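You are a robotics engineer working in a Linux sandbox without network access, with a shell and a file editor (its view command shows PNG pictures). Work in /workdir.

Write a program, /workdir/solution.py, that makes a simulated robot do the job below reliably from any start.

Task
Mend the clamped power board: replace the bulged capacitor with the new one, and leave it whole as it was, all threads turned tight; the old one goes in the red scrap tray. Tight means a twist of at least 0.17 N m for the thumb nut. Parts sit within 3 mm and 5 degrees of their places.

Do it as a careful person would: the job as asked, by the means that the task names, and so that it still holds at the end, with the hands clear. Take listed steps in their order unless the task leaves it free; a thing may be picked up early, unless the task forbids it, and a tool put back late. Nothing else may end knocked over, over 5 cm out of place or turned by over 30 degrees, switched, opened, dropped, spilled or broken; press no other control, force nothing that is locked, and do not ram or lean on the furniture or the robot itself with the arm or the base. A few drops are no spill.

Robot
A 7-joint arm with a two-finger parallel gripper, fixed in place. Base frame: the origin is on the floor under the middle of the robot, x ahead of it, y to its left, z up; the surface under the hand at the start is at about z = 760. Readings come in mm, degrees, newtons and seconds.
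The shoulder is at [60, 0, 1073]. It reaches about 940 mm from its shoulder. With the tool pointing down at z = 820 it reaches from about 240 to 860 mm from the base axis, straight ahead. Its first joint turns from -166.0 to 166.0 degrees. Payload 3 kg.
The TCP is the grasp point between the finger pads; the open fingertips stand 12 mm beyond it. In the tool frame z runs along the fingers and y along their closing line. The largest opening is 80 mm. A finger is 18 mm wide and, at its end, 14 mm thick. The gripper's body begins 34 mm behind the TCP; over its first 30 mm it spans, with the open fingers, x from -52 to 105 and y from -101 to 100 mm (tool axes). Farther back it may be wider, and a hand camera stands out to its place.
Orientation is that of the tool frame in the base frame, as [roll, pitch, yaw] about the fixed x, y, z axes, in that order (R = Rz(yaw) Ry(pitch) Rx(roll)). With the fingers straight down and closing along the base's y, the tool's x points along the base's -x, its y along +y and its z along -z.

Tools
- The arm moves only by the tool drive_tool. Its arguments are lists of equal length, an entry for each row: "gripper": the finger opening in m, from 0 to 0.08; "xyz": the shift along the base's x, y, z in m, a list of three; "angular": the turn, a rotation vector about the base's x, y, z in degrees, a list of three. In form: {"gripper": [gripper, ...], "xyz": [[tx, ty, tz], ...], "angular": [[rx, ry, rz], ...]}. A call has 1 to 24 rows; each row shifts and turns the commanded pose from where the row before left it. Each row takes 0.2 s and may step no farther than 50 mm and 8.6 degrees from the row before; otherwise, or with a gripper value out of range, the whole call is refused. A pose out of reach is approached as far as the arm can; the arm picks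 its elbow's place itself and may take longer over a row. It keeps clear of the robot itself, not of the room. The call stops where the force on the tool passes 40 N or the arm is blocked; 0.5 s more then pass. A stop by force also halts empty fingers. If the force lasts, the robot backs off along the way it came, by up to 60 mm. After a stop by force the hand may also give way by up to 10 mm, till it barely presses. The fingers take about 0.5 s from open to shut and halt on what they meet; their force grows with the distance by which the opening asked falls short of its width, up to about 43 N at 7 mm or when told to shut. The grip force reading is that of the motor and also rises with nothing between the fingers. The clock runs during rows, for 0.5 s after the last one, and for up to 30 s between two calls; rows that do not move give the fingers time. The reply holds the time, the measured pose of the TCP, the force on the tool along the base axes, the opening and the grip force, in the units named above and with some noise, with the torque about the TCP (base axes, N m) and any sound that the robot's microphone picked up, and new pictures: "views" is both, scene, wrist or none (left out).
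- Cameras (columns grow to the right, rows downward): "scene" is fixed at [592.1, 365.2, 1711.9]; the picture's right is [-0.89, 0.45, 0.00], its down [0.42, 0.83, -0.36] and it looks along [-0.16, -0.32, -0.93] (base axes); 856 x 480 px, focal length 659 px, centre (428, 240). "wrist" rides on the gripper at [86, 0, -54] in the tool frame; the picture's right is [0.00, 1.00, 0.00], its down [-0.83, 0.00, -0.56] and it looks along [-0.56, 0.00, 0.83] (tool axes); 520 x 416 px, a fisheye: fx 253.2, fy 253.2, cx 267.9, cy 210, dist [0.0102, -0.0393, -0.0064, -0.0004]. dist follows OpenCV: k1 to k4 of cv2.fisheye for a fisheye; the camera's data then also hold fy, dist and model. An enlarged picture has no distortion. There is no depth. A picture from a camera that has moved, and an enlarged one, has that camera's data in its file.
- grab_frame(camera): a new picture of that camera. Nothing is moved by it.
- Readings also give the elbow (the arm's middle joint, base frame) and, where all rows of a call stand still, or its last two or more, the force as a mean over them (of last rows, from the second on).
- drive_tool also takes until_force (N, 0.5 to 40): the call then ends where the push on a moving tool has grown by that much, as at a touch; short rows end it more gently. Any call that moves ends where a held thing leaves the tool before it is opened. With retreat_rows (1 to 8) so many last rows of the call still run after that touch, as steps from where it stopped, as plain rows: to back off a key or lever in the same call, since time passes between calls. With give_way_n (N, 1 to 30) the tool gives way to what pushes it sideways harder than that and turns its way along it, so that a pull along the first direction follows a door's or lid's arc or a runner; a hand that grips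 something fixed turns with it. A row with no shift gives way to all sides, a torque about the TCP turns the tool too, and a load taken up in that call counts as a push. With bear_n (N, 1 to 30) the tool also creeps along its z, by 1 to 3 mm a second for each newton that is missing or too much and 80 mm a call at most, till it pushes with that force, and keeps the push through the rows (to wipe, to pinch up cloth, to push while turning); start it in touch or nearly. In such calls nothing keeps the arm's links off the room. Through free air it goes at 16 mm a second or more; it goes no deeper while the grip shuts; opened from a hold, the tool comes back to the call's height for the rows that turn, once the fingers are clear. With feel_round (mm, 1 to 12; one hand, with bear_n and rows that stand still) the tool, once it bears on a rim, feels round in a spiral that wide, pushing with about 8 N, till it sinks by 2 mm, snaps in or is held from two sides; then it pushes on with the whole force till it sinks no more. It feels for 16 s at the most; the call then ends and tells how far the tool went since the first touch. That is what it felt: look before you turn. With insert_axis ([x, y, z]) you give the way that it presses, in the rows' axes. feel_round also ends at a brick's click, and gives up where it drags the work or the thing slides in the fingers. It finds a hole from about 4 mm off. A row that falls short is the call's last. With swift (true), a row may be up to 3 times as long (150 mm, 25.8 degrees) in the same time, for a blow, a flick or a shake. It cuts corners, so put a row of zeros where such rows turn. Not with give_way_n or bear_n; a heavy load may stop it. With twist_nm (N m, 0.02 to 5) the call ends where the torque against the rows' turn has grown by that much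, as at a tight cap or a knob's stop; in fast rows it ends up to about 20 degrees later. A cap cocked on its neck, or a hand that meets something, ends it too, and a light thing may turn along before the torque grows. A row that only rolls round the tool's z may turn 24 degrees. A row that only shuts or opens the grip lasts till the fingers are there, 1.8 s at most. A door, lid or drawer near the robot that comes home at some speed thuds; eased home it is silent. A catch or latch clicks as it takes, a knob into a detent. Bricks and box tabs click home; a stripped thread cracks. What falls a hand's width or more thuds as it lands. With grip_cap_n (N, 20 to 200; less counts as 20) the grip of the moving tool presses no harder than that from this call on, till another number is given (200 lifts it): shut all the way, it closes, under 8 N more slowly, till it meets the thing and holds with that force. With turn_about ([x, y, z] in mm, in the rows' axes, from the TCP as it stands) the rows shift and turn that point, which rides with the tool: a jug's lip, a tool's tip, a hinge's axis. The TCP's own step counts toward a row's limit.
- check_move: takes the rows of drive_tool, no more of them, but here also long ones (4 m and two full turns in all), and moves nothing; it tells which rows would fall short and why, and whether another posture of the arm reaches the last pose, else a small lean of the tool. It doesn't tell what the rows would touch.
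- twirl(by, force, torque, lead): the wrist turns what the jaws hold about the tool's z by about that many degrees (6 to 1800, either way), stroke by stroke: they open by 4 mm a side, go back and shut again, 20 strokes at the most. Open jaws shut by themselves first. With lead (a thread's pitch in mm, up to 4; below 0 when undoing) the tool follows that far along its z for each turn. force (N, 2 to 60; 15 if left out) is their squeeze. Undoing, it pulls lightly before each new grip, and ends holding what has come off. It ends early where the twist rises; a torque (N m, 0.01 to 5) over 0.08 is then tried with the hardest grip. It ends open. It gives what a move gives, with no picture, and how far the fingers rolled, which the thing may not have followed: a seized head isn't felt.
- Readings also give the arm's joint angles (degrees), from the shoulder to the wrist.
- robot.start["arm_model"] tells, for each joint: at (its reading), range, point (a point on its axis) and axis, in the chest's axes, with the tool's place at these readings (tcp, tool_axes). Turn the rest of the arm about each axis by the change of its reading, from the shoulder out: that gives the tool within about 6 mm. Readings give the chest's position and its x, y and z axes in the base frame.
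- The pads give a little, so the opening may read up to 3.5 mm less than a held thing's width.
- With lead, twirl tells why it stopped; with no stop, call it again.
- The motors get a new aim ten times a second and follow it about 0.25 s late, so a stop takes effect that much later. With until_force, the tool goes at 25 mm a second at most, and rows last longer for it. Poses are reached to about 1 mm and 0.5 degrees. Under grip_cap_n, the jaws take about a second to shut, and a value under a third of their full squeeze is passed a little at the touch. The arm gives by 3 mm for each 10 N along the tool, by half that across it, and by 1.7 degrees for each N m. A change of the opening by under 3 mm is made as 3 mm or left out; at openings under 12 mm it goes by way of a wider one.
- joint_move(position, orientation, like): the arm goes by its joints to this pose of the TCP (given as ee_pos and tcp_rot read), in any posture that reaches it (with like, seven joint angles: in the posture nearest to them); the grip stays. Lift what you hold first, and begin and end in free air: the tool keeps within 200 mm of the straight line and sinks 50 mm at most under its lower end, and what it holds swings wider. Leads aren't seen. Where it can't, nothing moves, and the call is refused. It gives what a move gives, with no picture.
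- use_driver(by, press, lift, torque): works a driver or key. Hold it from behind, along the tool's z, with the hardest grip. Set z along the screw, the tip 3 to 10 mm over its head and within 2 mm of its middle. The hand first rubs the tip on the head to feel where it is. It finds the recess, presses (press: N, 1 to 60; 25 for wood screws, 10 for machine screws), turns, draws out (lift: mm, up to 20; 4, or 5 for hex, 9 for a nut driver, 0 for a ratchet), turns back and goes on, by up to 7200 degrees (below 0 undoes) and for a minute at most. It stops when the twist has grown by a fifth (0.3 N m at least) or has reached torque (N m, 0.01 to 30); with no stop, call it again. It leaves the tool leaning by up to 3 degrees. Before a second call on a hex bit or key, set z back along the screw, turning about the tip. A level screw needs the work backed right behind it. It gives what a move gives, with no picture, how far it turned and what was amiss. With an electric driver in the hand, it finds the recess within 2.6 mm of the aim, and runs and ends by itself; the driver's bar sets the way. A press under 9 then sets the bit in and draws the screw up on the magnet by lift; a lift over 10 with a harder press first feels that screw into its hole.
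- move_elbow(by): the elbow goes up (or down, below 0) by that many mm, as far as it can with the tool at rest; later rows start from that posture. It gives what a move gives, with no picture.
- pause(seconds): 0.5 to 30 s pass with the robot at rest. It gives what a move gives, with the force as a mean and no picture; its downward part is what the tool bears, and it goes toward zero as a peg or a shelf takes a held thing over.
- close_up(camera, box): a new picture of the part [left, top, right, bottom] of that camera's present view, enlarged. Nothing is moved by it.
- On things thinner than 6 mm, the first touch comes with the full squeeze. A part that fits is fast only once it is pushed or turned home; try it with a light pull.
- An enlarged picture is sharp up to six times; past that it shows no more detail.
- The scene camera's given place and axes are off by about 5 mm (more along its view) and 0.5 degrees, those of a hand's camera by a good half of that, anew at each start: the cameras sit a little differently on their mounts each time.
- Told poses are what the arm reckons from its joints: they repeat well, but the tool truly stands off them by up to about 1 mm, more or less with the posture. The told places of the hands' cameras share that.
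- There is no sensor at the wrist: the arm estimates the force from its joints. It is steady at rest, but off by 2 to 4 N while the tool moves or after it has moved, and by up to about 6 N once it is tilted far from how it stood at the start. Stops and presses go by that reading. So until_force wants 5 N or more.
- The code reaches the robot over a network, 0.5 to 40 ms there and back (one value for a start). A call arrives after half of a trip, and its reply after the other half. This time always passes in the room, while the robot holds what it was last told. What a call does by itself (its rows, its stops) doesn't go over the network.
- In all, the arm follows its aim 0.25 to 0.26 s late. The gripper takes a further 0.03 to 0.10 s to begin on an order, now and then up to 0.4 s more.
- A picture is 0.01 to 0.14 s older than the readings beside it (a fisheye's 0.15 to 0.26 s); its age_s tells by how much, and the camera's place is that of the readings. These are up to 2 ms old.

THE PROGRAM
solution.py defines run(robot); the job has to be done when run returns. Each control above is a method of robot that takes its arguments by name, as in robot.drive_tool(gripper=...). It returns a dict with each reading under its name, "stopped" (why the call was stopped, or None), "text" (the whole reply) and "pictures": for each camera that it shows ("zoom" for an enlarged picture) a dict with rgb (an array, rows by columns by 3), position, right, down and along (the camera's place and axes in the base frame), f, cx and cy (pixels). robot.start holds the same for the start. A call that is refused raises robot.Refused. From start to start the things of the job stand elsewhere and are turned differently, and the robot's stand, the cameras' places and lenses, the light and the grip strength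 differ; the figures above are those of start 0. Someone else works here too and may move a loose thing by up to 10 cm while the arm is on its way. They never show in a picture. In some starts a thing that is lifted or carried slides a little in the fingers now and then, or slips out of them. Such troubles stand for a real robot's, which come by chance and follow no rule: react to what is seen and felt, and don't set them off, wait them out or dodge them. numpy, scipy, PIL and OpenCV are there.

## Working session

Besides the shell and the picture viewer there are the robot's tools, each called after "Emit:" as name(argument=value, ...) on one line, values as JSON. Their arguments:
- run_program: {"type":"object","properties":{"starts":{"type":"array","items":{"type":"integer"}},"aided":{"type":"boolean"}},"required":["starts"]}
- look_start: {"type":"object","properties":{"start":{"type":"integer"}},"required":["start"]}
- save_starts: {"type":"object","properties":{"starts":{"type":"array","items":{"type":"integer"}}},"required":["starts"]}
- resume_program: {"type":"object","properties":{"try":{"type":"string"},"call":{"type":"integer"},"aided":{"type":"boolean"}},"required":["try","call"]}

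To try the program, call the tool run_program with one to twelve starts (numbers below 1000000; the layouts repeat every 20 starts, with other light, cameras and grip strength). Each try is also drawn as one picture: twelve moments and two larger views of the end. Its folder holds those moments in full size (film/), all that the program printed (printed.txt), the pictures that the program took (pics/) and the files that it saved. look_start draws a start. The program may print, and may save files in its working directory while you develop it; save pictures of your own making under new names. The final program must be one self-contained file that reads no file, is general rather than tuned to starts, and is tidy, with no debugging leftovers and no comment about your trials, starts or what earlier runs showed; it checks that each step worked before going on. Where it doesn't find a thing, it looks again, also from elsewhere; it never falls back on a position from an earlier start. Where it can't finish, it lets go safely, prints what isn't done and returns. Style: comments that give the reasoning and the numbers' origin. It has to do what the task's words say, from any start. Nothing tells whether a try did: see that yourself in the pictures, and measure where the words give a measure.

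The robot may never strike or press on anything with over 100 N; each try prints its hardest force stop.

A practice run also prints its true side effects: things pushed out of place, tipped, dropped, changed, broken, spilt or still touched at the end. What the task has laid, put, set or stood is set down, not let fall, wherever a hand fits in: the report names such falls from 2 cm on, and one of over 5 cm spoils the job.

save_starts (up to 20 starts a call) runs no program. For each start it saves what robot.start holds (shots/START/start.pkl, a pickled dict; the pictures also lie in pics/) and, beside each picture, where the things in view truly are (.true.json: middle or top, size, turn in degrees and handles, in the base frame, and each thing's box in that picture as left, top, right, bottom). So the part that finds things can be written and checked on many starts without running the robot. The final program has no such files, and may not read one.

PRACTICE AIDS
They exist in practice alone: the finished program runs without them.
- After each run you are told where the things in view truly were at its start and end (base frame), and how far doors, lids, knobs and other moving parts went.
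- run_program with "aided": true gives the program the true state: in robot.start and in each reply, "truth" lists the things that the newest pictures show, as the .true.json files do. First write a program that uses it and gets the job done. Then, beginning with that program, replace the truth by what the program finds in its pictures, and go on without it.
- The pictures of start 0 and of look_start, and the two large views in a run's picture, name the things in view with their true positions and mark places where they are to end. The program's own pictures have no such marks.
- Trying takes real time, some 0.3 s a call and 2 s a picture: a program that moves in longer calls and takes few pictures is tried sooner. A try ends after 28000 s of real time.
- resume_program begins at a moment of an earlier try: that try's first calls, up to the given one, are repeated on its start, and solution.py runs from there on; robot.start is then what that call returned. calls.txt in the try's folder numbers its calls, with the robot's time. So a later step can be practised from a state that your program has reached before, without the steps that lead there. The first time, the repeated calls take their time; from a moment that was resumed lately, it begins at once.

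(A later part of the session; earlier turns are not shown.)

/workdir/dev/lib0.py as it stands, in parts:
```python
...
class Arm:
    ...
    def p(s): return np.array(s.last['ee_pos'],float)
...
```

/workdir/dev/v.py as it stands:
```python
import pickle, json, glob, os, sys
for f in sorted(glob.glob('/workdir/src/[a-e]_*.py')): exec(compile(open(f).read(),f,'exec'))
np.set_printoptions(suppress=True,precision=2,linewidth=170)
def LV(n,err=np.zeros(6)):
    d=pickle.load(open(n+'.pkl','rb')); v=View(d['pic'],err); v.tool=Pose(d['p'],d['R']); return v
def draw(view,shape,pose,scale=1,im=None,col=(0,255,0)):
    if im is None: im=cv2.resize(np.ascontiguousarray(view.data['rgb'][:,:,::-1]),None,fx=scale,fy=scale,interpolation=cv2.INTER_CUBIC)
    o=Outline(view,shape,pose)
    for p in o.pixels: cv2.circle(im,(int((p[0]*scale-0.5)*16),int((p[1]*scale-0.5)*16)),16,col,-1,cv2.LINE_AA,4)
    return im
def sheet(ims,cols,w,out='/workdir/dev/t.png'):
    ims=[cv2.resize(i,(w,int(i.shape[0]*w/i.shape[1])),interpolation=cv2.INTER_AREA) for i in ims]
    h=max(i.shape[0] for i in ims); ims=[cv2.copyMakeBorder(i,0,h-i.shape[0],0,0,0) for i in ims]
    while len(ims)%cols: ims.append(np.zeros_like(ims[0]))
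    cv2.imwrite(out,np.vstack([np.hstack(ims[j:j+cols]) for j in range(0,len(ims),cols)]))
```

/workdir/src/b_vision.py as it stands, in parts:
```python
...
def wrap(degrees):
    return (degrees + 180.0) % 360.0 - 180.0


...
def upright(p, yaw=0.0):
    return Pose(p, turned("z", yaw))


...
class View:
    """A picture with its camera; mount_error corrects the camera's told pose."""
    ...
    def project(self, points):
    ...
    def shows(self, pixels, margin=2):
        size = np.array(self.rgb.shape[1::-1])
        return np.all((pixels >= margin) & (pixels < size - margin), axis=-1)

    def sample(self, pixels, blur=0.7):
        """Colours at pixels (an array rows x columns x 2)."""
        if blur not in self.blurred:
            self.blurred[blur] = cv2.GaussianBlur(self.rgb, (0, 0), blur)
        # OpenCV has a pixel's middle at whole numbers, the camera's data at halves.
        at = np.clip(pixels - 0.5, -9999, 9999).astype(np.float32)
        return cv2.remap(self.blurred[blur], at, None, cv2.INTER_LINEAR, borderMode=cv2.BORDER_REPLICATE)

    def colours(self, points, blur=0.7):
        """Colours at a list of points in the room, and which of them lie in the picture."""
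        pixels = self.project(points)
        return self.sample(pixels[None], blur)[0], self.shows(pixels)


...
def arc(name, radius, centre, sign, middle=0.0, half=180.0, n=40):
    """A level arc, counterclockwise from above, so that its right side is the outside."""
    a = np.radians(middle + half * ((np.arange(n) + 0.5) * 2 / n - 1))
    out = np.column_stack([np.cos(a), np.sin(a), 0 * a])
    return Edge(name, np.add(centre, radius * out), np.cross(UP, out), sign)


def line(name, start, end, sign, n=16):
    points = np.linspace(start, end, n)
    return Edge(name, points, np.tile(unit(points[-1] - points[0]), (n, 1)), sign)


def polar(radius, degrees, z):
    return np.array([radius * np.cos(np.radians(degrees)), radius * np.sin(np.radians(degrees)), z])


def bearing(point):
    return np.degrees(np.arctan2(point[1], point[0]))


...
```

```bash
cd /workdir; cat runs/015_*/log.txt
```

```text
(0, 0, 880) t None age 0.239 nut [ 94.28  -1.33 847.71] tool [ 94.99  -1.62 879.35] [ 0.    0.23 -0.11] [62.8, 8.2, -4.5, 140.9, 1.1, 30.9, -32.8]
    t None age 0.215 nut [ 94.46  -1.18 848.01] tool [ 94.64  -1.61 879.48] [ 0.07  0.21 -0.11] [62.8, 8.2, -4.5, 141.0, 1.0, 30.8, -32.6]
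    t None age 0.227 nut [ 94.43  -1.19 847.94] tool [ 94.63  -1.61 879.37] [ 0.06  0.22 -0.11] [62.8, 8.2, -4.5, 141.0, 1.0, 30.8, -32.6]
    t None age 0.239 nut [ 94.44  -1.18 847.94] tool [ 94.63  -1.61 879.37] [ 0.06  0.22 -0.11] [62.8, 8.2, -4.5, 141.0, 1.0, 30.8, -32.6]
(180, 0, 880) t None age 0.234 nut [ 92.56  -1.05 848.  ] tool [ 94.06  -2.08 880.02] [ 0.18  0.18 -0.11] [64.4, 8.0, -6.0, 141.2, 1.2, 30.7, -32.6]
    t None age 0.21 nut [ 94.53  -1.5  847.85] tool [ 94.42  -2.23 879.84] [ 0.05  0.24 -0.11] [64.3, 8.1, -6.0, 141.1, 1.4, 30.9, -32.9]
    t None age 0.222 nut [ 94.55  -1.45 847.83] tool [ 94.42  -2.23 879.84] [ 0.05  0.24 -0.12] [64.3, 8.1, -6.0, 141.1, 1.4, 30.9, -32.9]
    t None age 0.234 nut [ 94.53  -1.44 847.8 ] tool [ 94.42  -2.23 879.84] [ 0.05  0.24 -0.11] [64.3, 8.1, -6.0, 141.1, 1.4, 30.9, -32.9]
(94, 0, 950) t None age 0.235 nut [ 94.77  -2.12 847.36] tool [ 94.73  -2.55 880.31] [ 0.03  0.26 -0.1 ] [62.9, 8.0, -4.6, 141.1, 1.0, 31.0, -32.7]
    t None age 0.227 nut [ 94.54  -1.51 847.83] tool [ 94.53  -2.63 880.14] [ 0.05  0.24 -0.11] [62.9, 8.0, -4.6, 141.1, 1.0, 30.9, -32.7]
    t None age 0.216 nut [ 94.62  -1.48 847.79] tool [ 94.64  -2.63 880.14] [ 0.05  0.24 -0.1 ] [62.9, 8.0, -4.6, 141.1, 1.0, 30.9, -32.7]
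    t None age 0.242 nut [ 94.53  -1.39 847.79] tool [ 94.53  -2.53 880.14] [ 0.05  0.24 -0.11] [62.9, 8.0, -4.6, 141.1, 1.0, 30.9, -32.7]
(94, -80, 880) t None age 0.226 nut [ 95.17  -0.72 848.18] tool [ 94.23  -2.04 879.56] [ 0.03  0.36 -0.1 ] [61.3, 8.1, -3.1, 141.0, 0.5, 31.1, -32.2]
    t None age 0.232 nut [ 94.53  -1.07 847.93] tool [ 94.45  -1.61 879.48] [ 0.05  0.21 -0.1 ] [61.3, 8.1, -3.0, 141.0, 0.6, 30.8, -32.3]
    t None age 0.21 nut [ 94.53  -0.98 847.97] tool [ 94.45  -1.51 879.57] [ 0.05  0.22 -0.1 ] [61.3, 8.1, -3.0, 141.0, 0.6, 30.8, -32.3]
    t None age 0.222 nut [ 94.53  -0.98 847.9 ] tool [ 94.44  -1.51 879.47] [ 0.05  0.22 -0.1 ] [61.3, 8.1, -3.0, 141.0, 0.6, 30.8, -32.3]
h0 t None age 0.23 nut [ 95.91  -1.38 848.01] tool [ 95.69  -1.01 879.68] [-0.18 -0.12 -0.12] [54.9, 8.2, 3.2, 140.9, -0.4, 31.1, -121.8]
    t None age 0.232 nut [ 96.1   -1.58 848.15] tool [ 95.69  -1.02 879.78] [-0.2  -0.12  0.08] [55.0, 8.2, 3.1, 140.9, -0.3, 31.1, -121.5]
h-90 t None age 0.22 nut [ 95.57  -1.85 848.14] tool [ 94.88  -1.67 880.09] [-0.03  0.07  0.24] [65.9, 8.1, -7.6, 141.1, 2.2, 30.7, -33.2]
    t None age 0.232 nut [ 94.66  -1.07 848.24] tool [ 94.94  -1.69 880.26] [0.   0.1  0.07] [65.9, 8.1, -7.5, 141.1, 2.1, 30.8, -33.3]
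h-180 t None age 0.226 nut [ 94.23   0.48 847.8 ] tool [ 93.69  -0.15 879.98] [-0.03  0.01  0.23] [71.9, 8.3, -13.3, 141.0, 3.6, 31.0, 55.9]
    t None age 0.239 nut [ 94.98   0.33 848.32] tool [ 94.09  -0.13 880.48] [-0.07  0.01  0.04] [71.9, 8.3, -13.3, 141.0, 3.7, 31.0, 55.6]
h-90 t None age 0.233 nut [ 95.05  -1.35 847.88] tool [ 94.25  -1.63 880.09] [-0.08  0.34 -0.02] [65.7, 8.1, -7.3, 140.9, 1.9, 31.1, -33.2]
    t None age 0.216 nut [ 94.64  -1.05 847.91] tool [ 94.16  -1.51 880.01] [-0.06  0.33  0.18] [65.8, 8.2, -7.3, 140.9, 1.9, 31.1, -32.9]
(0, 0, 880) t None age 0.22 nut [ 93.46   1.98 846.9 ] tool [ 94.48   0.32 880.04] [-0.14 -0.06 -0.06] [34.8, 22.8, -17.8, 119.6, 11.1, 39.3, -35.4]
    t None age 0.201 nut [ 93.79   0.94 846.52] tool [ 94.94  -0.2  879.82] [ 0.01 -0.11 -0.04] [34.9, 22.7, -17.9, 119.7, 11.0, 39.0, -35.3]
    t None age 0.202 nut [ 93.8    0.87 846.57] tool [ 94.93  -0.2  879.82] [ 0.01 -0.11 -0.04] [34.9, 22.7, -17.9, 119.7, 11.0, 39.0, -35.3]
    t None age 0.204 nut [ 93.8    0.87 846.56] tool [ 94.93  -0.2  879.83] [ 0.01 -0.12 -0.04] [34.9, 22.7, -17.9, 119.7, 11.0, 39.0, -35.3]
(180, 0, 880) t None age 0.199 nut [ 94.52   0.34 845.76] tool [ 94.81  -0.36 879.6 ] [ 0.1  -0.17 -0.04] [34.0, 22.6, -17.0, 119.9, 10.3, 38.8, -34.8]
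    t None age 0.193 nut [ 93.79   0.85 846.5 ] tool [ 95.01  -0.4  879.73] [ 0.   -0.12 -0.03] [33.9, 22.6, -16.9, 119.8, 10.4, 38.9, -34.9]
    t None age 0.208 nut [ 93.8    0.88 846.47] tool [ 95.01  -0.41 879.62] [ 0.   -0.11 -0.03] [33.9, 22.6, -16.9, 119.8, 10.4, 38.9, -34.9]
    t None age 0.222 nut [ 93.81   0.87 846.55] tool [ 95.01  -0.41 879.72] [ 0.01 -0.12 -0.03] [33.9, 22.6, -16.9, 119.8, 10.4, 38.9, -34.9]
(94, 0, 950) t None age 0.196 nut [ 94.02   1.29 846.93] tool [ 94.93  -0.51 879.58] [-0.01 -0.09 -0.03] [35.1, 22.8, -18.1, 119.7, 11.2, 39.1, -35.4]
    t None age 0.223 nut [ 93.78   0.88 846.58] tool [ 94.87  -0.55 879.93] [ 0.01 -0.12 -0.04] [35.1, 22.7, -18.1, 119.8, 11.2, 39.0, -35.4]
    t None age 0.217 nut [ 93.78   0.91 846.47] tool [ 94.87  -0.56 879.82] [ 0.01 -0.11 -0.03] [35.1, 22.7, -18.1, 119.8, 11.2, 39.0, -35.4]
    t None age 0.202 nut [ 93.78   0.89 846.48] tool [ 94.87  -0.56 879.82] [ 0.01 -0.11 -0.03] [35.1, 22.7, -18.1, 119.8, 11.2, 39.0, -35.4]
(94, -80, 880) t None age 0.196 nut [ 94.06   1.76 846.98] tool [ 94.73   0.04 879.23] [-0.04  0.08 -0.05] [34.3, 22.8, -17.3, 119.5, 10.5, 39.2, -34.9]
    t None age 0.213 nut [ 93.81   0.78 846.83] tool [ 94.92  -0.49 879.41] [-0.01 -0.11 -0.04] [34.2, 22.7, -17.2, 119.8, 10.6, 38.9, -35.1]
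    t None age 0.198 nut [ 93.75   0.85 846.8 ] tool [ 94.85  -0.42 879.41] [-0.01 -0.11 -0.04] [34.2, 22.7, -17.2, 119.8, 10.6, 38.9, -35.1]
    t None age 0.215 nut [ 93.74   0.87 846.71] tool [ 94.84  -0.42 879.31] [-0.01 -0.11 -0.04] [34.2, 22.7, -17.2, 119.8, 10.6, 38.9, -35.1]
h0 t None age 0.197 nut [ 93.72   1.78 845.85] tool [ 95.05   0.68 879.54] [ 0.16  0.21 -0.23] [19.8, 21.6, -2.6, 120.0, 1.3, 38.2, -118.9]
    t None age 0.194 nut [ 93.69   2.01 846.36] tool [ 94.82   0.79 879.46] [ 0.17  0.19 -0.02] [19.8, 21.6, -2.6, 120.1, 1.4, 38.2, -118.7]
h-90 t None age 0.212 nut [ 94.09   0.71 846.82] tool [ 94.83  -0.31 879.95] [ 0.08 -0.07 -0.01] [34.5, 22.6, -17.4, 119.8, 10.5, 39.0, -34.9]
    t None age 0.195 nut [ 93.74   0.86 846.4 ] tool [ 94.84  -0.32 879.84] [ 0.07 -0.06 -0.19] [34.4, 22.6, -17.4, 119.7, 10.5, 39.0, -35.1]
h-180 t None age 0.2 nut [ 92.65   1.54 846.76] tool [ 93.33  -0.4  879.68] [-0.06 -0.02 -0.03] [49.5, 25.6, -32.8, 119.4, 21.1, 40.6, 48.0]
    t None age 0.216 nut [ 92.72   1.27 846.56] tool [ 93.4   -0.37 879.68] [-0.05 -0.02 -0.21] [49.5, 25.6, -32.8, 119.4, 21.1, 40.6, 47.8]
h-90 t None age 0.222 nut [ 94.66   0.43 847.05] tool [ 95.26  -0.54 879.91] [ 0.09  0.16 -0.29] [34.1, 22.7, -17.1, 119.6, 10.1, 39.2, -35.0]
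    t None age 0.205 nut [ 93.79   0.84 846.76] tool [ 95.15  -0.4  879.69] [ 0.07  0.17 -0.08] [34.1, 22.7, -17.1, 119.6, 10.2, 39.2, -34.7]
```

```bash
cd /workdir; cat > dev/t5.py <<'E'
exec(open('/workdir/dev/v.py').read())
cal=pickle.load(open('dev/cal013.pkl','rb')); d='runs/013_start24'; x=cal[d]
B=upright([*(0.5*(x[6:8]+x[9:11])),0],bearing(x[6:9]-x[9:12]))
ims=[]
s=pickle.load(open('shots/43/start.pkl','rb'))
for v,BB,z in ((LV(d+'/over',x[:6]),B,790),(View(s['pictures']['scene']),upright([481,311,0],-45),790)):
    xs=np.arange(-310,300,0.4); ys=np.arange(190,-160,-0.4); X,Y=np.meshgrid(xs,ys)
    im=v.sample(v.project(BB(np.stack([X,Y,0*X+z],-1))),0.3)[:,:,::-1].astype(np.uint8).copy()
    for a in range(-300,300,20):
        for b in range(-160,190,20): cv2.drawMarker(im,(int((a+310)/0.4),int((190-b)/0.4)),(0,255,0),0,9 if a%100==0 or b%100==0 else 3)
    ims.append(im)
sheet(ims,1,1525)
E
python dev/t5.py
```

```text
(no output)
```

View /workdir/dev/t.png

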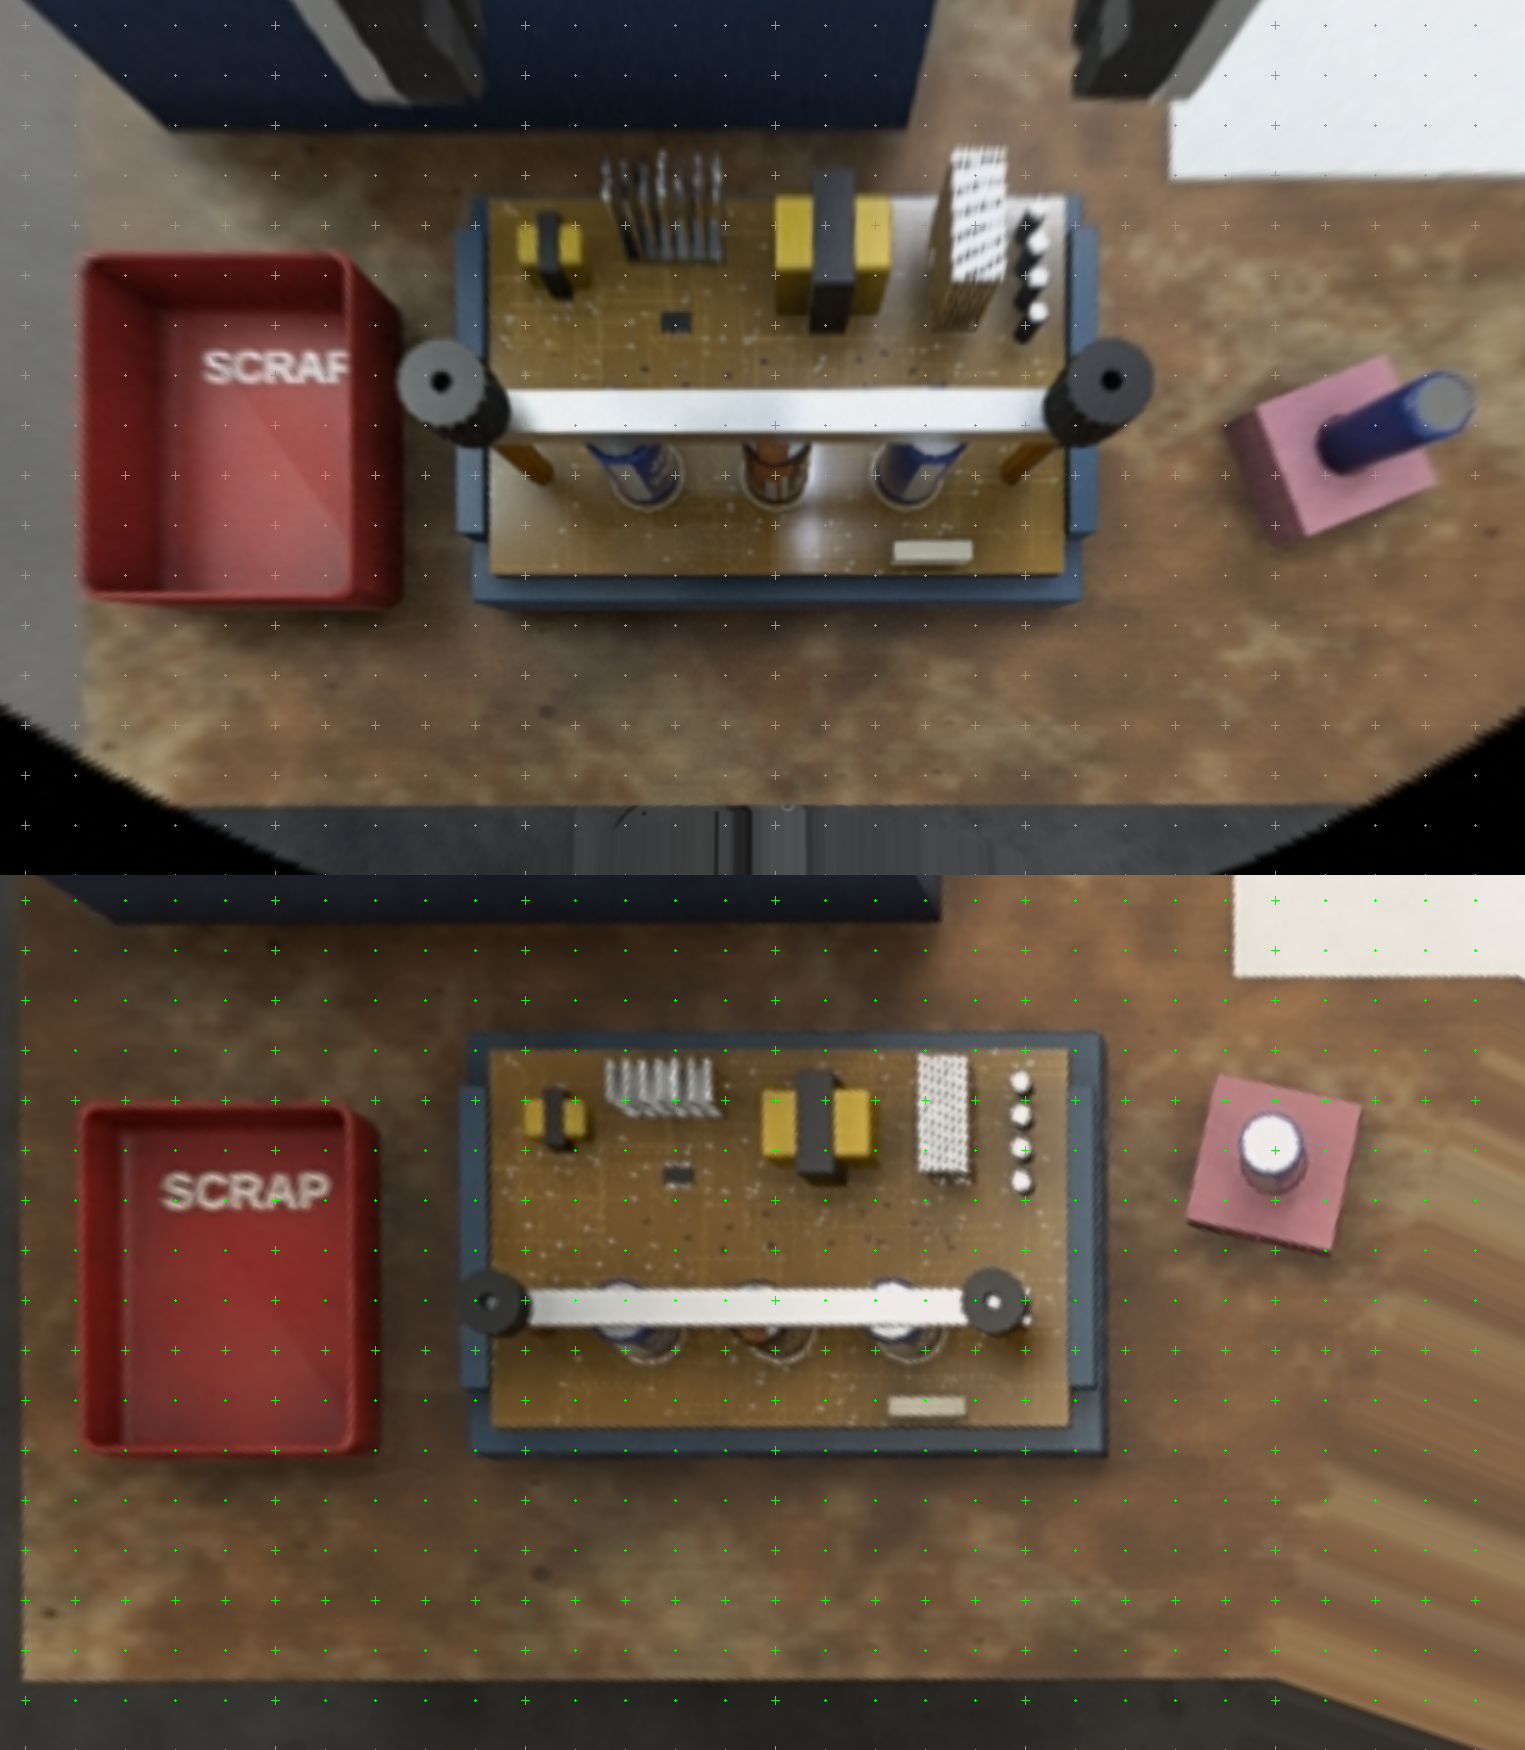

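```bash
cd /workdir; cat > src/a_head.py <<'E'
"""Mends the clamped power board.

The two thumb nuts are undone, the hold-down bar is lifted off, the bulged capacitor goes into
the red tray, the new one is pressed into its socket, and bar and nuts go back on.

The scene camera only tells roughly where the board is. All else is measured with the hand's
camera, by fitting the parts' outlines to its pictures. Its mount is calibrated on the nuts first.
Lengths are in mm, angles in degrees, forces in N.

The board's frame has its origin on the table under the middle of the bar, x along the bar and
y toward the board's tall parts. A part's frame has its origin in the middle of its top face.
"""

import cv2
import numpy as np
from scipy.optimize import least_squares
from scipy.spatial.transform import Rotation

TABLE = 760.0           # the height of the work surface, as given with the robot

# The sizes of the parts and their heights over the table, measured in close-up pictures.
STUD_X = 94.0           # the studs stand this far to each side of the board's origin
SOCKETS_X = (-52.0, 0.0, 52.0)
PCB_TOP, CAP_TOP, BAR_TOP, STUD_TOP, NUT_TOP = 30.0, 66.0, 74.0, 83.0, 88.0
NUT_HEIGHT, BAR_HEIGHT, CAP_HEIGHT, PIN_LENGTH = 14.0, 8.0, 36.0, 5.0
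NUT_WIDTH, BAR_WIDTH, CAP_WIDTH, BAR_LENGTH = 24.0, 13.0, 25.0, 212.0
HOLDER_TOP, CAP_TOP_IN_HOLDER = 16.0, 46.0
TRAY_FLOOR, TRAY_RIM = 4.0, 30.0


E
cat > src/c_shapes.py <<'E'


# A shape gives the edges that can be seen from a place (eye) in the part's own frame.

def nut_shape(eye):
    near = bearing(eye)
    return [arc("hole", 3.19, (0, 0, 0), 1, n=32),
            arc("rim", 11.9, (0, 0, 0), 0, near + 180, 70, 28),
            arc("rim", 11.9, (0, 0, 0), 0, near, 70, 24),
            arc("foot", 11.9, (0, 0, -NUT_HEIGHT), 0, near, 50, 24)]


def cap_top_shape(eye):
    """A capacitor's top, whichever way it is turned: a bright disc in a blue rim."""
    near = bearing(eye)
    return [arc("disc", 10.1, (0, 0, 0), -1, n=42),
            arc("rim", 11.5, (0, 0, 0), 0, near + 180, 35, 10),
            arc("rim", 12.43, (0, 0, -1), 0, near, 115, 30)]


def cap_shape(eye, foot=False):
    """The disc has 14 flat sides, which fix the turn finely; the stripe on the -y side tells
    which way the keyed pins point. The foot shows only once it is out of the holder."""
    near, radius = bearing(eye), 12.43
    side = np.degrees(np.arccos(min(1.0, radius / np.hypot(*eye[:2]))))
    corners = [polar(10.26, k * 360 / 14, 0) for k in range(15)]
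    edges = [line("disc", 0.85 * a + 0.15 * b, 0.15 * a + 0.85 * b, -1, 4) for a, b in zip(corners, corners[1:])]
    edges += cap_top_shape(eye)[1:]
    edges += [line("side", polar(radius, near + side, -26), polar(radius, near + side, -4), 0, 10),
              line("side", polar(radius, near - side, -4), polar(radius, near - side, -26), 0, 10)]
    edges += [line("stripe", polar(radius, angle, -27), polar(radius, angle, -4), sign)
              for angle, sign in ((-108.6, 1), (-71.4, -1)) if abs(wrap(angle - near)) < 50]
    if foot:
        edges += [arc("foot", radius, (0, 0, -34.8), 0, near, 60, 24)]
    return edges


def held_cap_shape(eye):
    return cap_shape(eye, foot=True)


def socket_shape(eye):
    """The white ring printed round the socket, and its three keyed holes."""
    edges = [arc("ring", 14.0, (0, 0, 0), 1, n=48), arc("ring", 14.9, (0, 0, 0), -1, n=48)]
    return edges + [arc("holes", 1.2, (x, y, 0.2), 1, n=12) for x, y in ((5, 0), (-5, 0), (0, 6))]


def bar_shape(eye):
    x, y = BAR_LENGTH / 2, BAR_WIDTH / 2
    return [line("side", (2 - x, -y, 0), (x - 2, -y, 0), 0, 70), line("side", (x - 2, y, 0), (2 - x, y, 0), 0, 70),
            line("end", (x, -5, 0), (x, 5, 0), 0, 8), line("end", (-x, 5, 0), (-x, -5, 0), 0, 8),
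            arc("hole", 3.4, (STUD_X, 0, 0), 1, n=24), arc("hole", 3.4, (-STUD_X, 0, 0), 1, n=24)]
E
cat > src/d_find.py <<'E'


# ---------------------------------------------------------------- rough finding

class Plan:
    """What a view shows of a level square round centre, as seen from straight above."""

    def __init__(self, view, centre, half, cell, z):
        steps = np.arange(-half, half + cell, cell)
        x, y = np.meshgrid(centre[0] + steps, centre[1] + steps)
        self.cell, self.points = cell, np.stack([x, y, np.full_like(x, z)], axis=-1)
        pixels = view.project(self.points)
        self.rgb = view.sample(pixels)
        # The fisheye's corners are black.
        self.seen = view.shows(pixels) & (self.rgb.max(axis=2) > 8)

    def mean_at(self, image, offsets):
        """For each cell, the mean of image at these offsets (mm) from it."""
        cells = np.round(offsets[:, :2] / self.cell).astype(int)
        pad, n = np.abs(cells).max(), len(image)
        padded = np.pad(image, pad, mode="edge")
        return sum(padded[pad + j:pad + j + n, pad + i:pad + i + n] for i, j in cells) / len(cells)


def blueness(rgb):
    return (rgb[..., 2] - rgb[..., 0]) / (rgb[..., 2] + rgb[..., 0] + 20)


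def lightness(rgb):
    return np.log(rgb.mean(axis=-1) + 10)


def grid(xs, ys, zs=(0.0,)):
    return np.stack(np.meshgrid(xs, ys, zs), axis=-1).reshape(-1, 3).astype(float)


def find_board(view, centre, half, cell, yaws):
    """The board's frame and a score up to 1. The board is known by the blue clamp frame round
    its golden face, and by the bright bar that ends in two dark nuts."""
    low = Plan(view, centre, half + 140, cell, TABLE + PCB_TOP)
    high = Plan(view, centre, half + 140, cell, TABLE + BAR_TOP + 4)
    blue = np.where(low.seen, np.clip(blueness(low.rgb), -0.2, 0.1), -0.05) / 0.3
    light = lightness(high.rgb)
    across, along = np.linspace(-100, 100, 6), np.linspace(-25, 95, 5)
    frame = np.vstack([grid(across, (-45, 115)), grid((-121, 121), along)])
    face = np.vstack([grid(across, (-32, 45)), grid((-108, 108), along)])
    table = np.vstack([grid(across, (-66, 136)), grid((-144, 144), along)])
    best = (-np.inf, None)
    for yaw in yaws:
        turn = upright((0, 0, 0), yaw)
        ring = low.mean_at(blue, turn(frame)) - 0.5 * (low.mean_at(blue, turn(face)) + low.mean_at(blue, turn(table)))
        bar = high.mean_at(light, turn(grid(np.linspace(-70, 70, 8), (0,))))
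        beside = high.mean_at(light, turn(grid(np.linspace(-70, 70, 4), (-18, 18))))
        nuts = np.maximum(*(high.mean_at(light, turn(grid((x - 6, x + 6), (-6, 6)))) for x in (STUD_X, -STUD_X)))
        # A board shows all three at once; other things show one or two at the most.
        signs = [np.tanh(np.maximum(s, 0)) for s in (2 * ring, 2.5 * (bar - beside), bar - nuts)]
        score = np.cbrt(signs[0] * signs[1] * signs[2]) * high.seen
        at = np.unravel_index(np.argmax(score), score.shape)
        if score[at] > best[0]:
            best = (score[at], upright([*low.points[at][:2], TABLE], yaw))
    return best


def hue_and_saturation(rgb):
    hsv = cv2.cvtColor(np.ascontiguousarray(rgb, np.float32), cv2.COLOR_RGB2HSV)
    return wrap(hsv[..., 0]), hsv[..., 1]


def largest_patch(plan, mask, least_area):
    """The middle, turn and area of the largest patch in mask, or None if it is too small."""
    mask = cv2.morphologyEx((mask & plan.seen).astype(np.uint8), cv2.MORPH_OPEN, np.ones((3, 3)))
    patches = cv2.findContours(mask, cv2.RETR_EXTERNAL, cv2.CHAIN_APPROX_SIMPLE)[0]
    patch = max(patches, key=cv2.contourArea, default=None)
    if patch is None or cv2.contourArea(patch) * plan.cell ** 2 < least_area:
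        return None
    (i, j), (width, length), angle = cv2.minAreaRect(patch)
    middle = plan.points[0, 0] + [i * plan.cell, j * plan.cell, 0]
    return upright(middle, angle), np.array([width, length]) * plan.cell
E
cat > dev/t6.py <<'E'
exec(open('/workdir/dev/v.py').read())
import time
def truth(i):
    t=[]
    for c in ('scene','wrist'): t+=json.load(open(f'shots/{i}/pics/000_{c}.true.json'))['things']
    return t
for i in list(range(20))+list(range(40,60)):
    s=pickle.load(open(f'shots/{i}/start.pkl','rb')); bar=[t for t in truth(i%20) if t['name']=='hold-down bar'][0]; out=[]
    for c in ('scene','wrist'):
        t=time.time(); sc,b=find_board(View(s['pictures'][c]),(400,0),600,5,np.arange(0,360,4))
        out+=[c,'%.2f'%sc,(b.p[:2]-bar['centre'][:2]).round(),wrap(b.yaw-bar['yaw']).round()]
    print(i,*out,'%.1f'%(time.time()-t))
for d in sorted(glob.glob('runs/013_*')):
    T=json.load(open(d+'/truth.json')); bar=[t for t in T if t['name']=='hold-down bar'][0]
    t=time.time();sc,b=find_board(LV(d+'/over'),bar['centre'],30,2,bar['yaw']+np.arange(-8.3,9,1)); print(d[-2:],'%.2f'%sc,(b.p[:2]-bar['centre'][:2]).round(),wrap(b.yaw-bar['yaw']).round(1),'%.1f'%(time.time()-t))
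E
python dev/t6.py
```

```text
0 scene 0.91 [ 8. -9.] 1.0 wrist 0.88 [-7. -4.] 1.0 0.9
1 scene 0.86 [10.  5.] 0.0 wrist 0.90 [0. 0.] 0.0 1.1
2 scene 0.85 [-7. -5.] 1.0 wrist 0.82 [ 3. -5.] -3.0 1.1
3 scene 0.81 [ 4. -6.] 1.0 wrist 0.80 [-6. -6.] 1.0 1.0
4 scene 0.89 [-5.  0.] -2.0 wrist 0.87 [-5.  0.] -2.0 0.9
5 scene 0.89 [ -6. -10.] 1.0 wrist 0.85 [ -6. -10.] 1.0 1.2
6 scene 0.87 [ 0. -5.] 1.0 wrist 0.59 [-25.  35.] -75.0 1.2
7 scene 0.86 [-1. -6.] 1.0 wrist 0.68 [-1. -1.] 1.0 1.1
8 scene 0.87 [0. 5.] 2.0 wrist 0.87 [-5.  5.] 2.0 1.1
9 scene 0.89 [-12.   0.] -3.0 wrist 0.78 [3. 0.] 1.0 1.2
10 scene 0.90 [-2.  0.] 1.0 wrist 0.83 [-2.  0.] 1.0 1.2
11 scene 0.89 [-5.  0.] 2.0 wrist 0.85 [0. 0.] 2.0 1.1
12 scene 0.88 [-6.  5.] 1.0 wrist 0.79 [-6.  0.] 1.0 1.2
13 scene 0.82 [-6. -9.] 1.0 wrist 0.86 [-1. -4.] 1.0 1.3
14 scene 0.91 [0. 5.] -2.0 wrist 0.86 [-5. -5.] 2.0 1.0
15 scene 0.88 [3. 5.] 1.0 wrist 0.87 [-2. -5.] 1.0 1.0
16 scene 0.90 [13.  0.] 1.0 wrist 0.78 [-2. -5.] -3.0 1.2
17 scene 0.86 [ 0. 10.] 0.0 wrist 0.81 [-5. -5.] 0.0 1.1
18 scene 0.89 [5. 0.] 1.0 wrist 0.84 [-5.  0.] -3.0 1.2
19 scene 0.87 [0. 0.] 2.0 wrist 0.87 [0. 0.] 2.0 1.1
40 scene 0.91 [-2.  6.] 1.0 wrist 0.89 [-2. -4.] 1.0 1.1
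41 scene 0.90 [5. 0.] 0.0 wrist 0.69 [ 0. -5.] 0.0 1.1
42 scene 0.87 [ 3. -5.] 1.0 wrist 0.82 [ 3. -5.] 1.0 0.9
43 scene 0.88 [9. 4.] -3.0 wrist 0.86 [-6. -6.] 1.0 1.1
44 scene 0.90 [  5. -10.] 2.0 wrist 0.86 [-5.  0.] 2.0 1.1
45 scene 0.88 [4. 0.] 1.0 wrist 0.83 [-1.  0.] 1.0 1.1
46 scene 0.65 [-5.  0.] 5.0 wrist 0.82 [5. 0.] 1.0 1.1
47 scene 0.89 [-1.  4.] 1.0 wrist 0.78 [-6. -1.] 1.0 1.1
48 scene 0.89 [-5. -5.] 2.0 wrist 0.65 [ 0. -5.] 2.0 1.1
49 scene 0.87 [ 13. -10.] 1.0 wrist 0.79 [-7. -5.] 1.0 1.0
50 scene 0.79 [-7.  5.] 1.0 wrist 0.83 [ 3. -5.] 1.0 1.0
51 scene 0.90 [-5. -5.] 2.0 wrist 0.87 [0. 0.] -2.0 1.1
52 scene 0.88 [-1. -5.] 1.0 wrist 0.79 [-1. -5.] 1.0 1.1
53 scene 0.87 [-1. -9.] 1.0 wrist 0.86 [-6. -4.] 1.0 1.1
54 scene 0.88 [-15.  -5.] 2.0 wrist 0.87 [-5.  0.] 2.0 1.1
55 scene 0.85 [ -2. -10.] 1.0 wrist 0.83 [-7.  5.] -3.0 1.1
56 scene 0.88 [-7. -5.] 1.0 wrist 0.73 [ 8. -5.] 1.0 1.1
57 scene 0.79 [-10.   0.] 0.0 wrist 0.85 [ 0. -5.] 0.0 1.2
58 scene 0.84 [ 0. -5.] 1.0 wrist 0.81 [ 0. -5.] 1.0 1.1
59 scene 0.88 [ 10. -10.] 2.0 wrist 0.84 [0. 0.] 2.0 1.1
21 0.93 [ 0. -2.] -0.3 0.1
22 0.92 [-4.  0.] -0.3 0.1
23 0.89 [-2.  0.] -0.3 0.1
24 0.93 [-2. -2.] 1.7 0.1
25 0.91 [-2.  0.] -1.3 0.2
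27 0.91 [-2. -2.] 1.7 0.1
29 0.87 [ 2. -4.] 1.7 0.2
30 0.92 [ 0. -2.] 1.7 0.2
33 0.92 [-6. -6.] -0.3 0.2
34 0.93 [ 0. -6.] -0.3 0.2
37 0.92 [0. 0.] -0.3 0.1
38 0.91 [0. 4.] -0.3 0.1
```

```bash
cd /workdir; cat > dev/t7.py <<'E'
exec(open('/workdir/dev/v.py').read())
def st(v,P):
    c,ok=v.colours(P); h,s=hue_and_saturation(c[None]); h,s=h[0],s[0]
    return 'h%4.0f..%3.0f s%.2f..%.2f'%(*np.percentile(h,[3,97]),*np.percentile(s,[3,97]))
for d in sorted(glob.glob('runs/013_*')):
    T=json.load(open(d+'/truth.json')); bar=[t for t in T if t['name']=='hold-down bar'][0]; c=[t for t in T if t['name']=='new capacitor'][0]
    B=upright([*bar['centre'][:2],760],bar['yaw']); H=upright([*c['centre'][:2],776],c['yaw']); v=LV(d+'/over'); w=LV(d+'/over2'); z=LV(d+'/caps')
    caps=[np.median(blueness(z.colours(B(np.array([polar(12.4,a,h)+[x,0,0] for a in (-135,-125,-55,-45) for h in range(38,58,2)])))[0])) for x in SOCKETS_X]
    print(d[-2:],'table',st(v,B(grid(np.arange(-200,160,5),np.arange(-125,-70,5)))),'| tray',st(v,B(grid(np.arange(-275,-185,3),np.arange(-40,40,3),(25,)))),'| hold',st(w,H(grid(np.arange(-24,24,2),np.arange(-25,-17,2)))),st(v,H(grid(np.arange(-25,-17,2),np.arange(-24,24,2)))),np.round(caps,2))
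for i in range(40,60):
    t=[]
    for c in ('scene','wrist'): t+=json.load(open(f'shots/{i%20}/pics/000_{c}.true.json'))['things']
    bar=[x for x in t if x['name']=='hold-down bar'][0]; c=[x for x in t if x['name']=='new capacitor'][0]
    B=upright([*bar['centre'][:2],760],bar['yaw']); H=upright([*c['centre'][:2],776],c['yaw'])
    v=View(pickle.load(open(f'shots/{i}/start.pkl','rb'))['pictures']['scene'])
    print(i,'table',st(v,B(grid(np.arange(-200,160,5),np.arange(-120,-75,5)))),'| tray',st(v,B(grid(np.arange(-265,-185,3),np.arange(-30,30,3),(25,)))),'| hold',st(v,H(grid((-19,19),(-19,19)))))
E
python dev/t7.py
```

```text
21 table h  29.. 41 s0.33..0.45 | tray h   1..  3 s0.42..0.77 | hold h -12.. -9 s0.29..0.32 h -17..-14 s0.26..0.28 [-0.04 -0.38  0.  ]
22 table h  29.. 37 s0.45..0.56 | tray h   4..  6 s0.55..0.81 | hold h   0..  4 s0.35..0.38 h  -2..  1 s0.29..0.32 [-0.13 -0.46 -0.09]
23 table h  28.. 40 s0.30..0.45 | tray h  -3..  2 s0.39..0.74 | hold h -19..-15 s0.28..0.31 h -29..-20 s0.17..0.25 [-0.04 -0.3  -0.07]
24 table h  29.. 40 s0.31..0.45 | tray h   1..  4 s0.42..0.77 | hold h -18..-13 s0.29..0.31 h -23..-18 s0.25..0.27 [-0.02 -0.36  0.  ]
25 table h  27.. 36 s0.37..0.54 | tray h   2..  4 s0.58..0.78 | hold h -10.. -5 s0.31..0.35 h -16..-13 s0.21..0.26 [-0.06 -0.27 -0.08]
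27 table h  29.. 40 s0.37..0.53 | tray h   2..  4 s0.56..0.78 | hold h -11.. -8 s0.30..0.32 h -13..-10 s0.24..0.28 [-0.1  -0.38 -0.02]
29 table h  26.. 35 s0.34..0.50 | tray h  -2..  3 s0.44..0.74 | hold h -25..-17 s0.20..0.32 h -64..-47 s0.01..0.07 [-0.05 -0.31 -0.05]
30 table h  27.. 36 s0.39..0.51 | tray h   2..  4 s0.46..0.79 | hold h  -7.. -2 s0.33..0.36 h -10.. -6 s0.29..0.32 [-0.08 -0.36 -0.08]
33 table h  25.. 34 s0.37..0.56 | tray h   1..  3 s0.55..0.78 | hold h -12.. -5 s0.31..0.36 h -16.. -4 s0.22..0.27 [-0.09 -0.45 -0.08]
34 table h  25.. 32 s0.42..0.55 | tray h   2..  4 s0.58..0.79 | hold h  -7.. -2 s0.33..0.38 h -10..  2 s0.08..0.40 [-0.2  -0.19 -0.13]
37 table h  29.. 39 s0.35..0.50 | tray h   1..  4 s0.55..0.76 | hold h -13.. -8 s0.28..0.32 h -16..-13 s0.26..0.28 [-0.04 -0.29 -0.04]
38 table h  23.. 31 s0.39..0.55 | tray h   1..  3 s0.61..0.79 | hold h  -9.. -5 s0.34..0.38 h -20..-10 s0.31..0.33 [-0.1  -0.31 -0.11]
40 table h  29.. 38 s0.42..0.53 | tray h   4..  6 s0.60..0.71 | hold h  -4.. -2 s0.31..0.33
41 table h  25.. 33 s0.39..0.50 | tray h   1..  3 s0.50..0.65 | hold h -11.. -4 s0.08..0.34
42 table h  29.. 41 s0.29..0.41 | tray h  -0..  2 s0.47..0.77 | hold h -23..-21 s0.29..0.30
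43 table h  28.. 36 s0.40..0.51 | tray h   3..  5 s0.57..0.72 | hold h  -4.. -3 s0.30..0.31
44 table h  28.. 37 s0.38..0.53 | tray h   3..  4 s0.48..0.85 | hold h -58.. -6 s0.20..0.37
45 table h  29.. 39 s0.41..0.53 | tray h   4..  6 s0.60..0.71 | hold h  -6.. -4 s0.29..0.30
46 table h  23.. 34 s0.06..0.55 | tray h   4..  5 s0.58..0.70 | hold h  -3.. 45 s0.07..0.34
47 table h  28.. 38 s0.36..0.48 | tray h   2..  3 s0.52..0.65 | hold h -13.. -9 s0.31..0.32
48 table h  29.. 39 s0.39..0.51 | tray h   3..  6 s0.54..0.67 | hold h -63.. -2 s0.10..0.34
49 table h  28.. 41 s0.27..0.40 | tray h  -2..  3 s0.43..0.81 | hold h-139.. -1 s0.11..0.35
50 table h  30.. 39 s0.41..0.51 | tray h   5..  6 s0.57..0.71 | hold h  -0..  1 s0.29..0.29
51 table h  27.. 38 s0.36..0.48 | tray h   2..  4 s0.50..0.86 | hold h -11.. -7 s0.32..0.34
52 table h  29.. 40 s0.31..0.43 | tray h   1..  3 s0.42..0.60 | hold h -16..-14 s0.28..0.29
53 table h  29.. 39 s0.38..0.52 | tray h   3..  5 s0.57..0.71 | hold h -66.. -6 s0.10..0.28
54 table h -39.. 43 s0.01..0.53 | tray h   2..  6 s0.52..0.65 | hold h-100.. 26 s0.22..0.48
55 table h  28.. 40 s0.27..0.40 | tray h  -2..  1 s0.50..0.65 | hold h -31..-20 s0.22..0.25
56 table h  26.. 34 s0.41..0.51 | tray h   2..  4 s0.55..0.69 | hold h  -7.. -5 s0.34..0.36
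57 table h  29.. 39 s0.36..0.53 | tray h   3..  5 s0.52..0.68 | hold h -12.. -8 s0.24..0.28
58 table h  25.. 38 s0.08..0.50 | tray h-158.. 62 s0.00..0.75 | hold h -21..-17 s0.26..0.28
59 table h  29.. 39 s0.35..0.48 | tray h   2..  3 s0.51..0.63 | hold h -69..-10 s0.28..0.41
```

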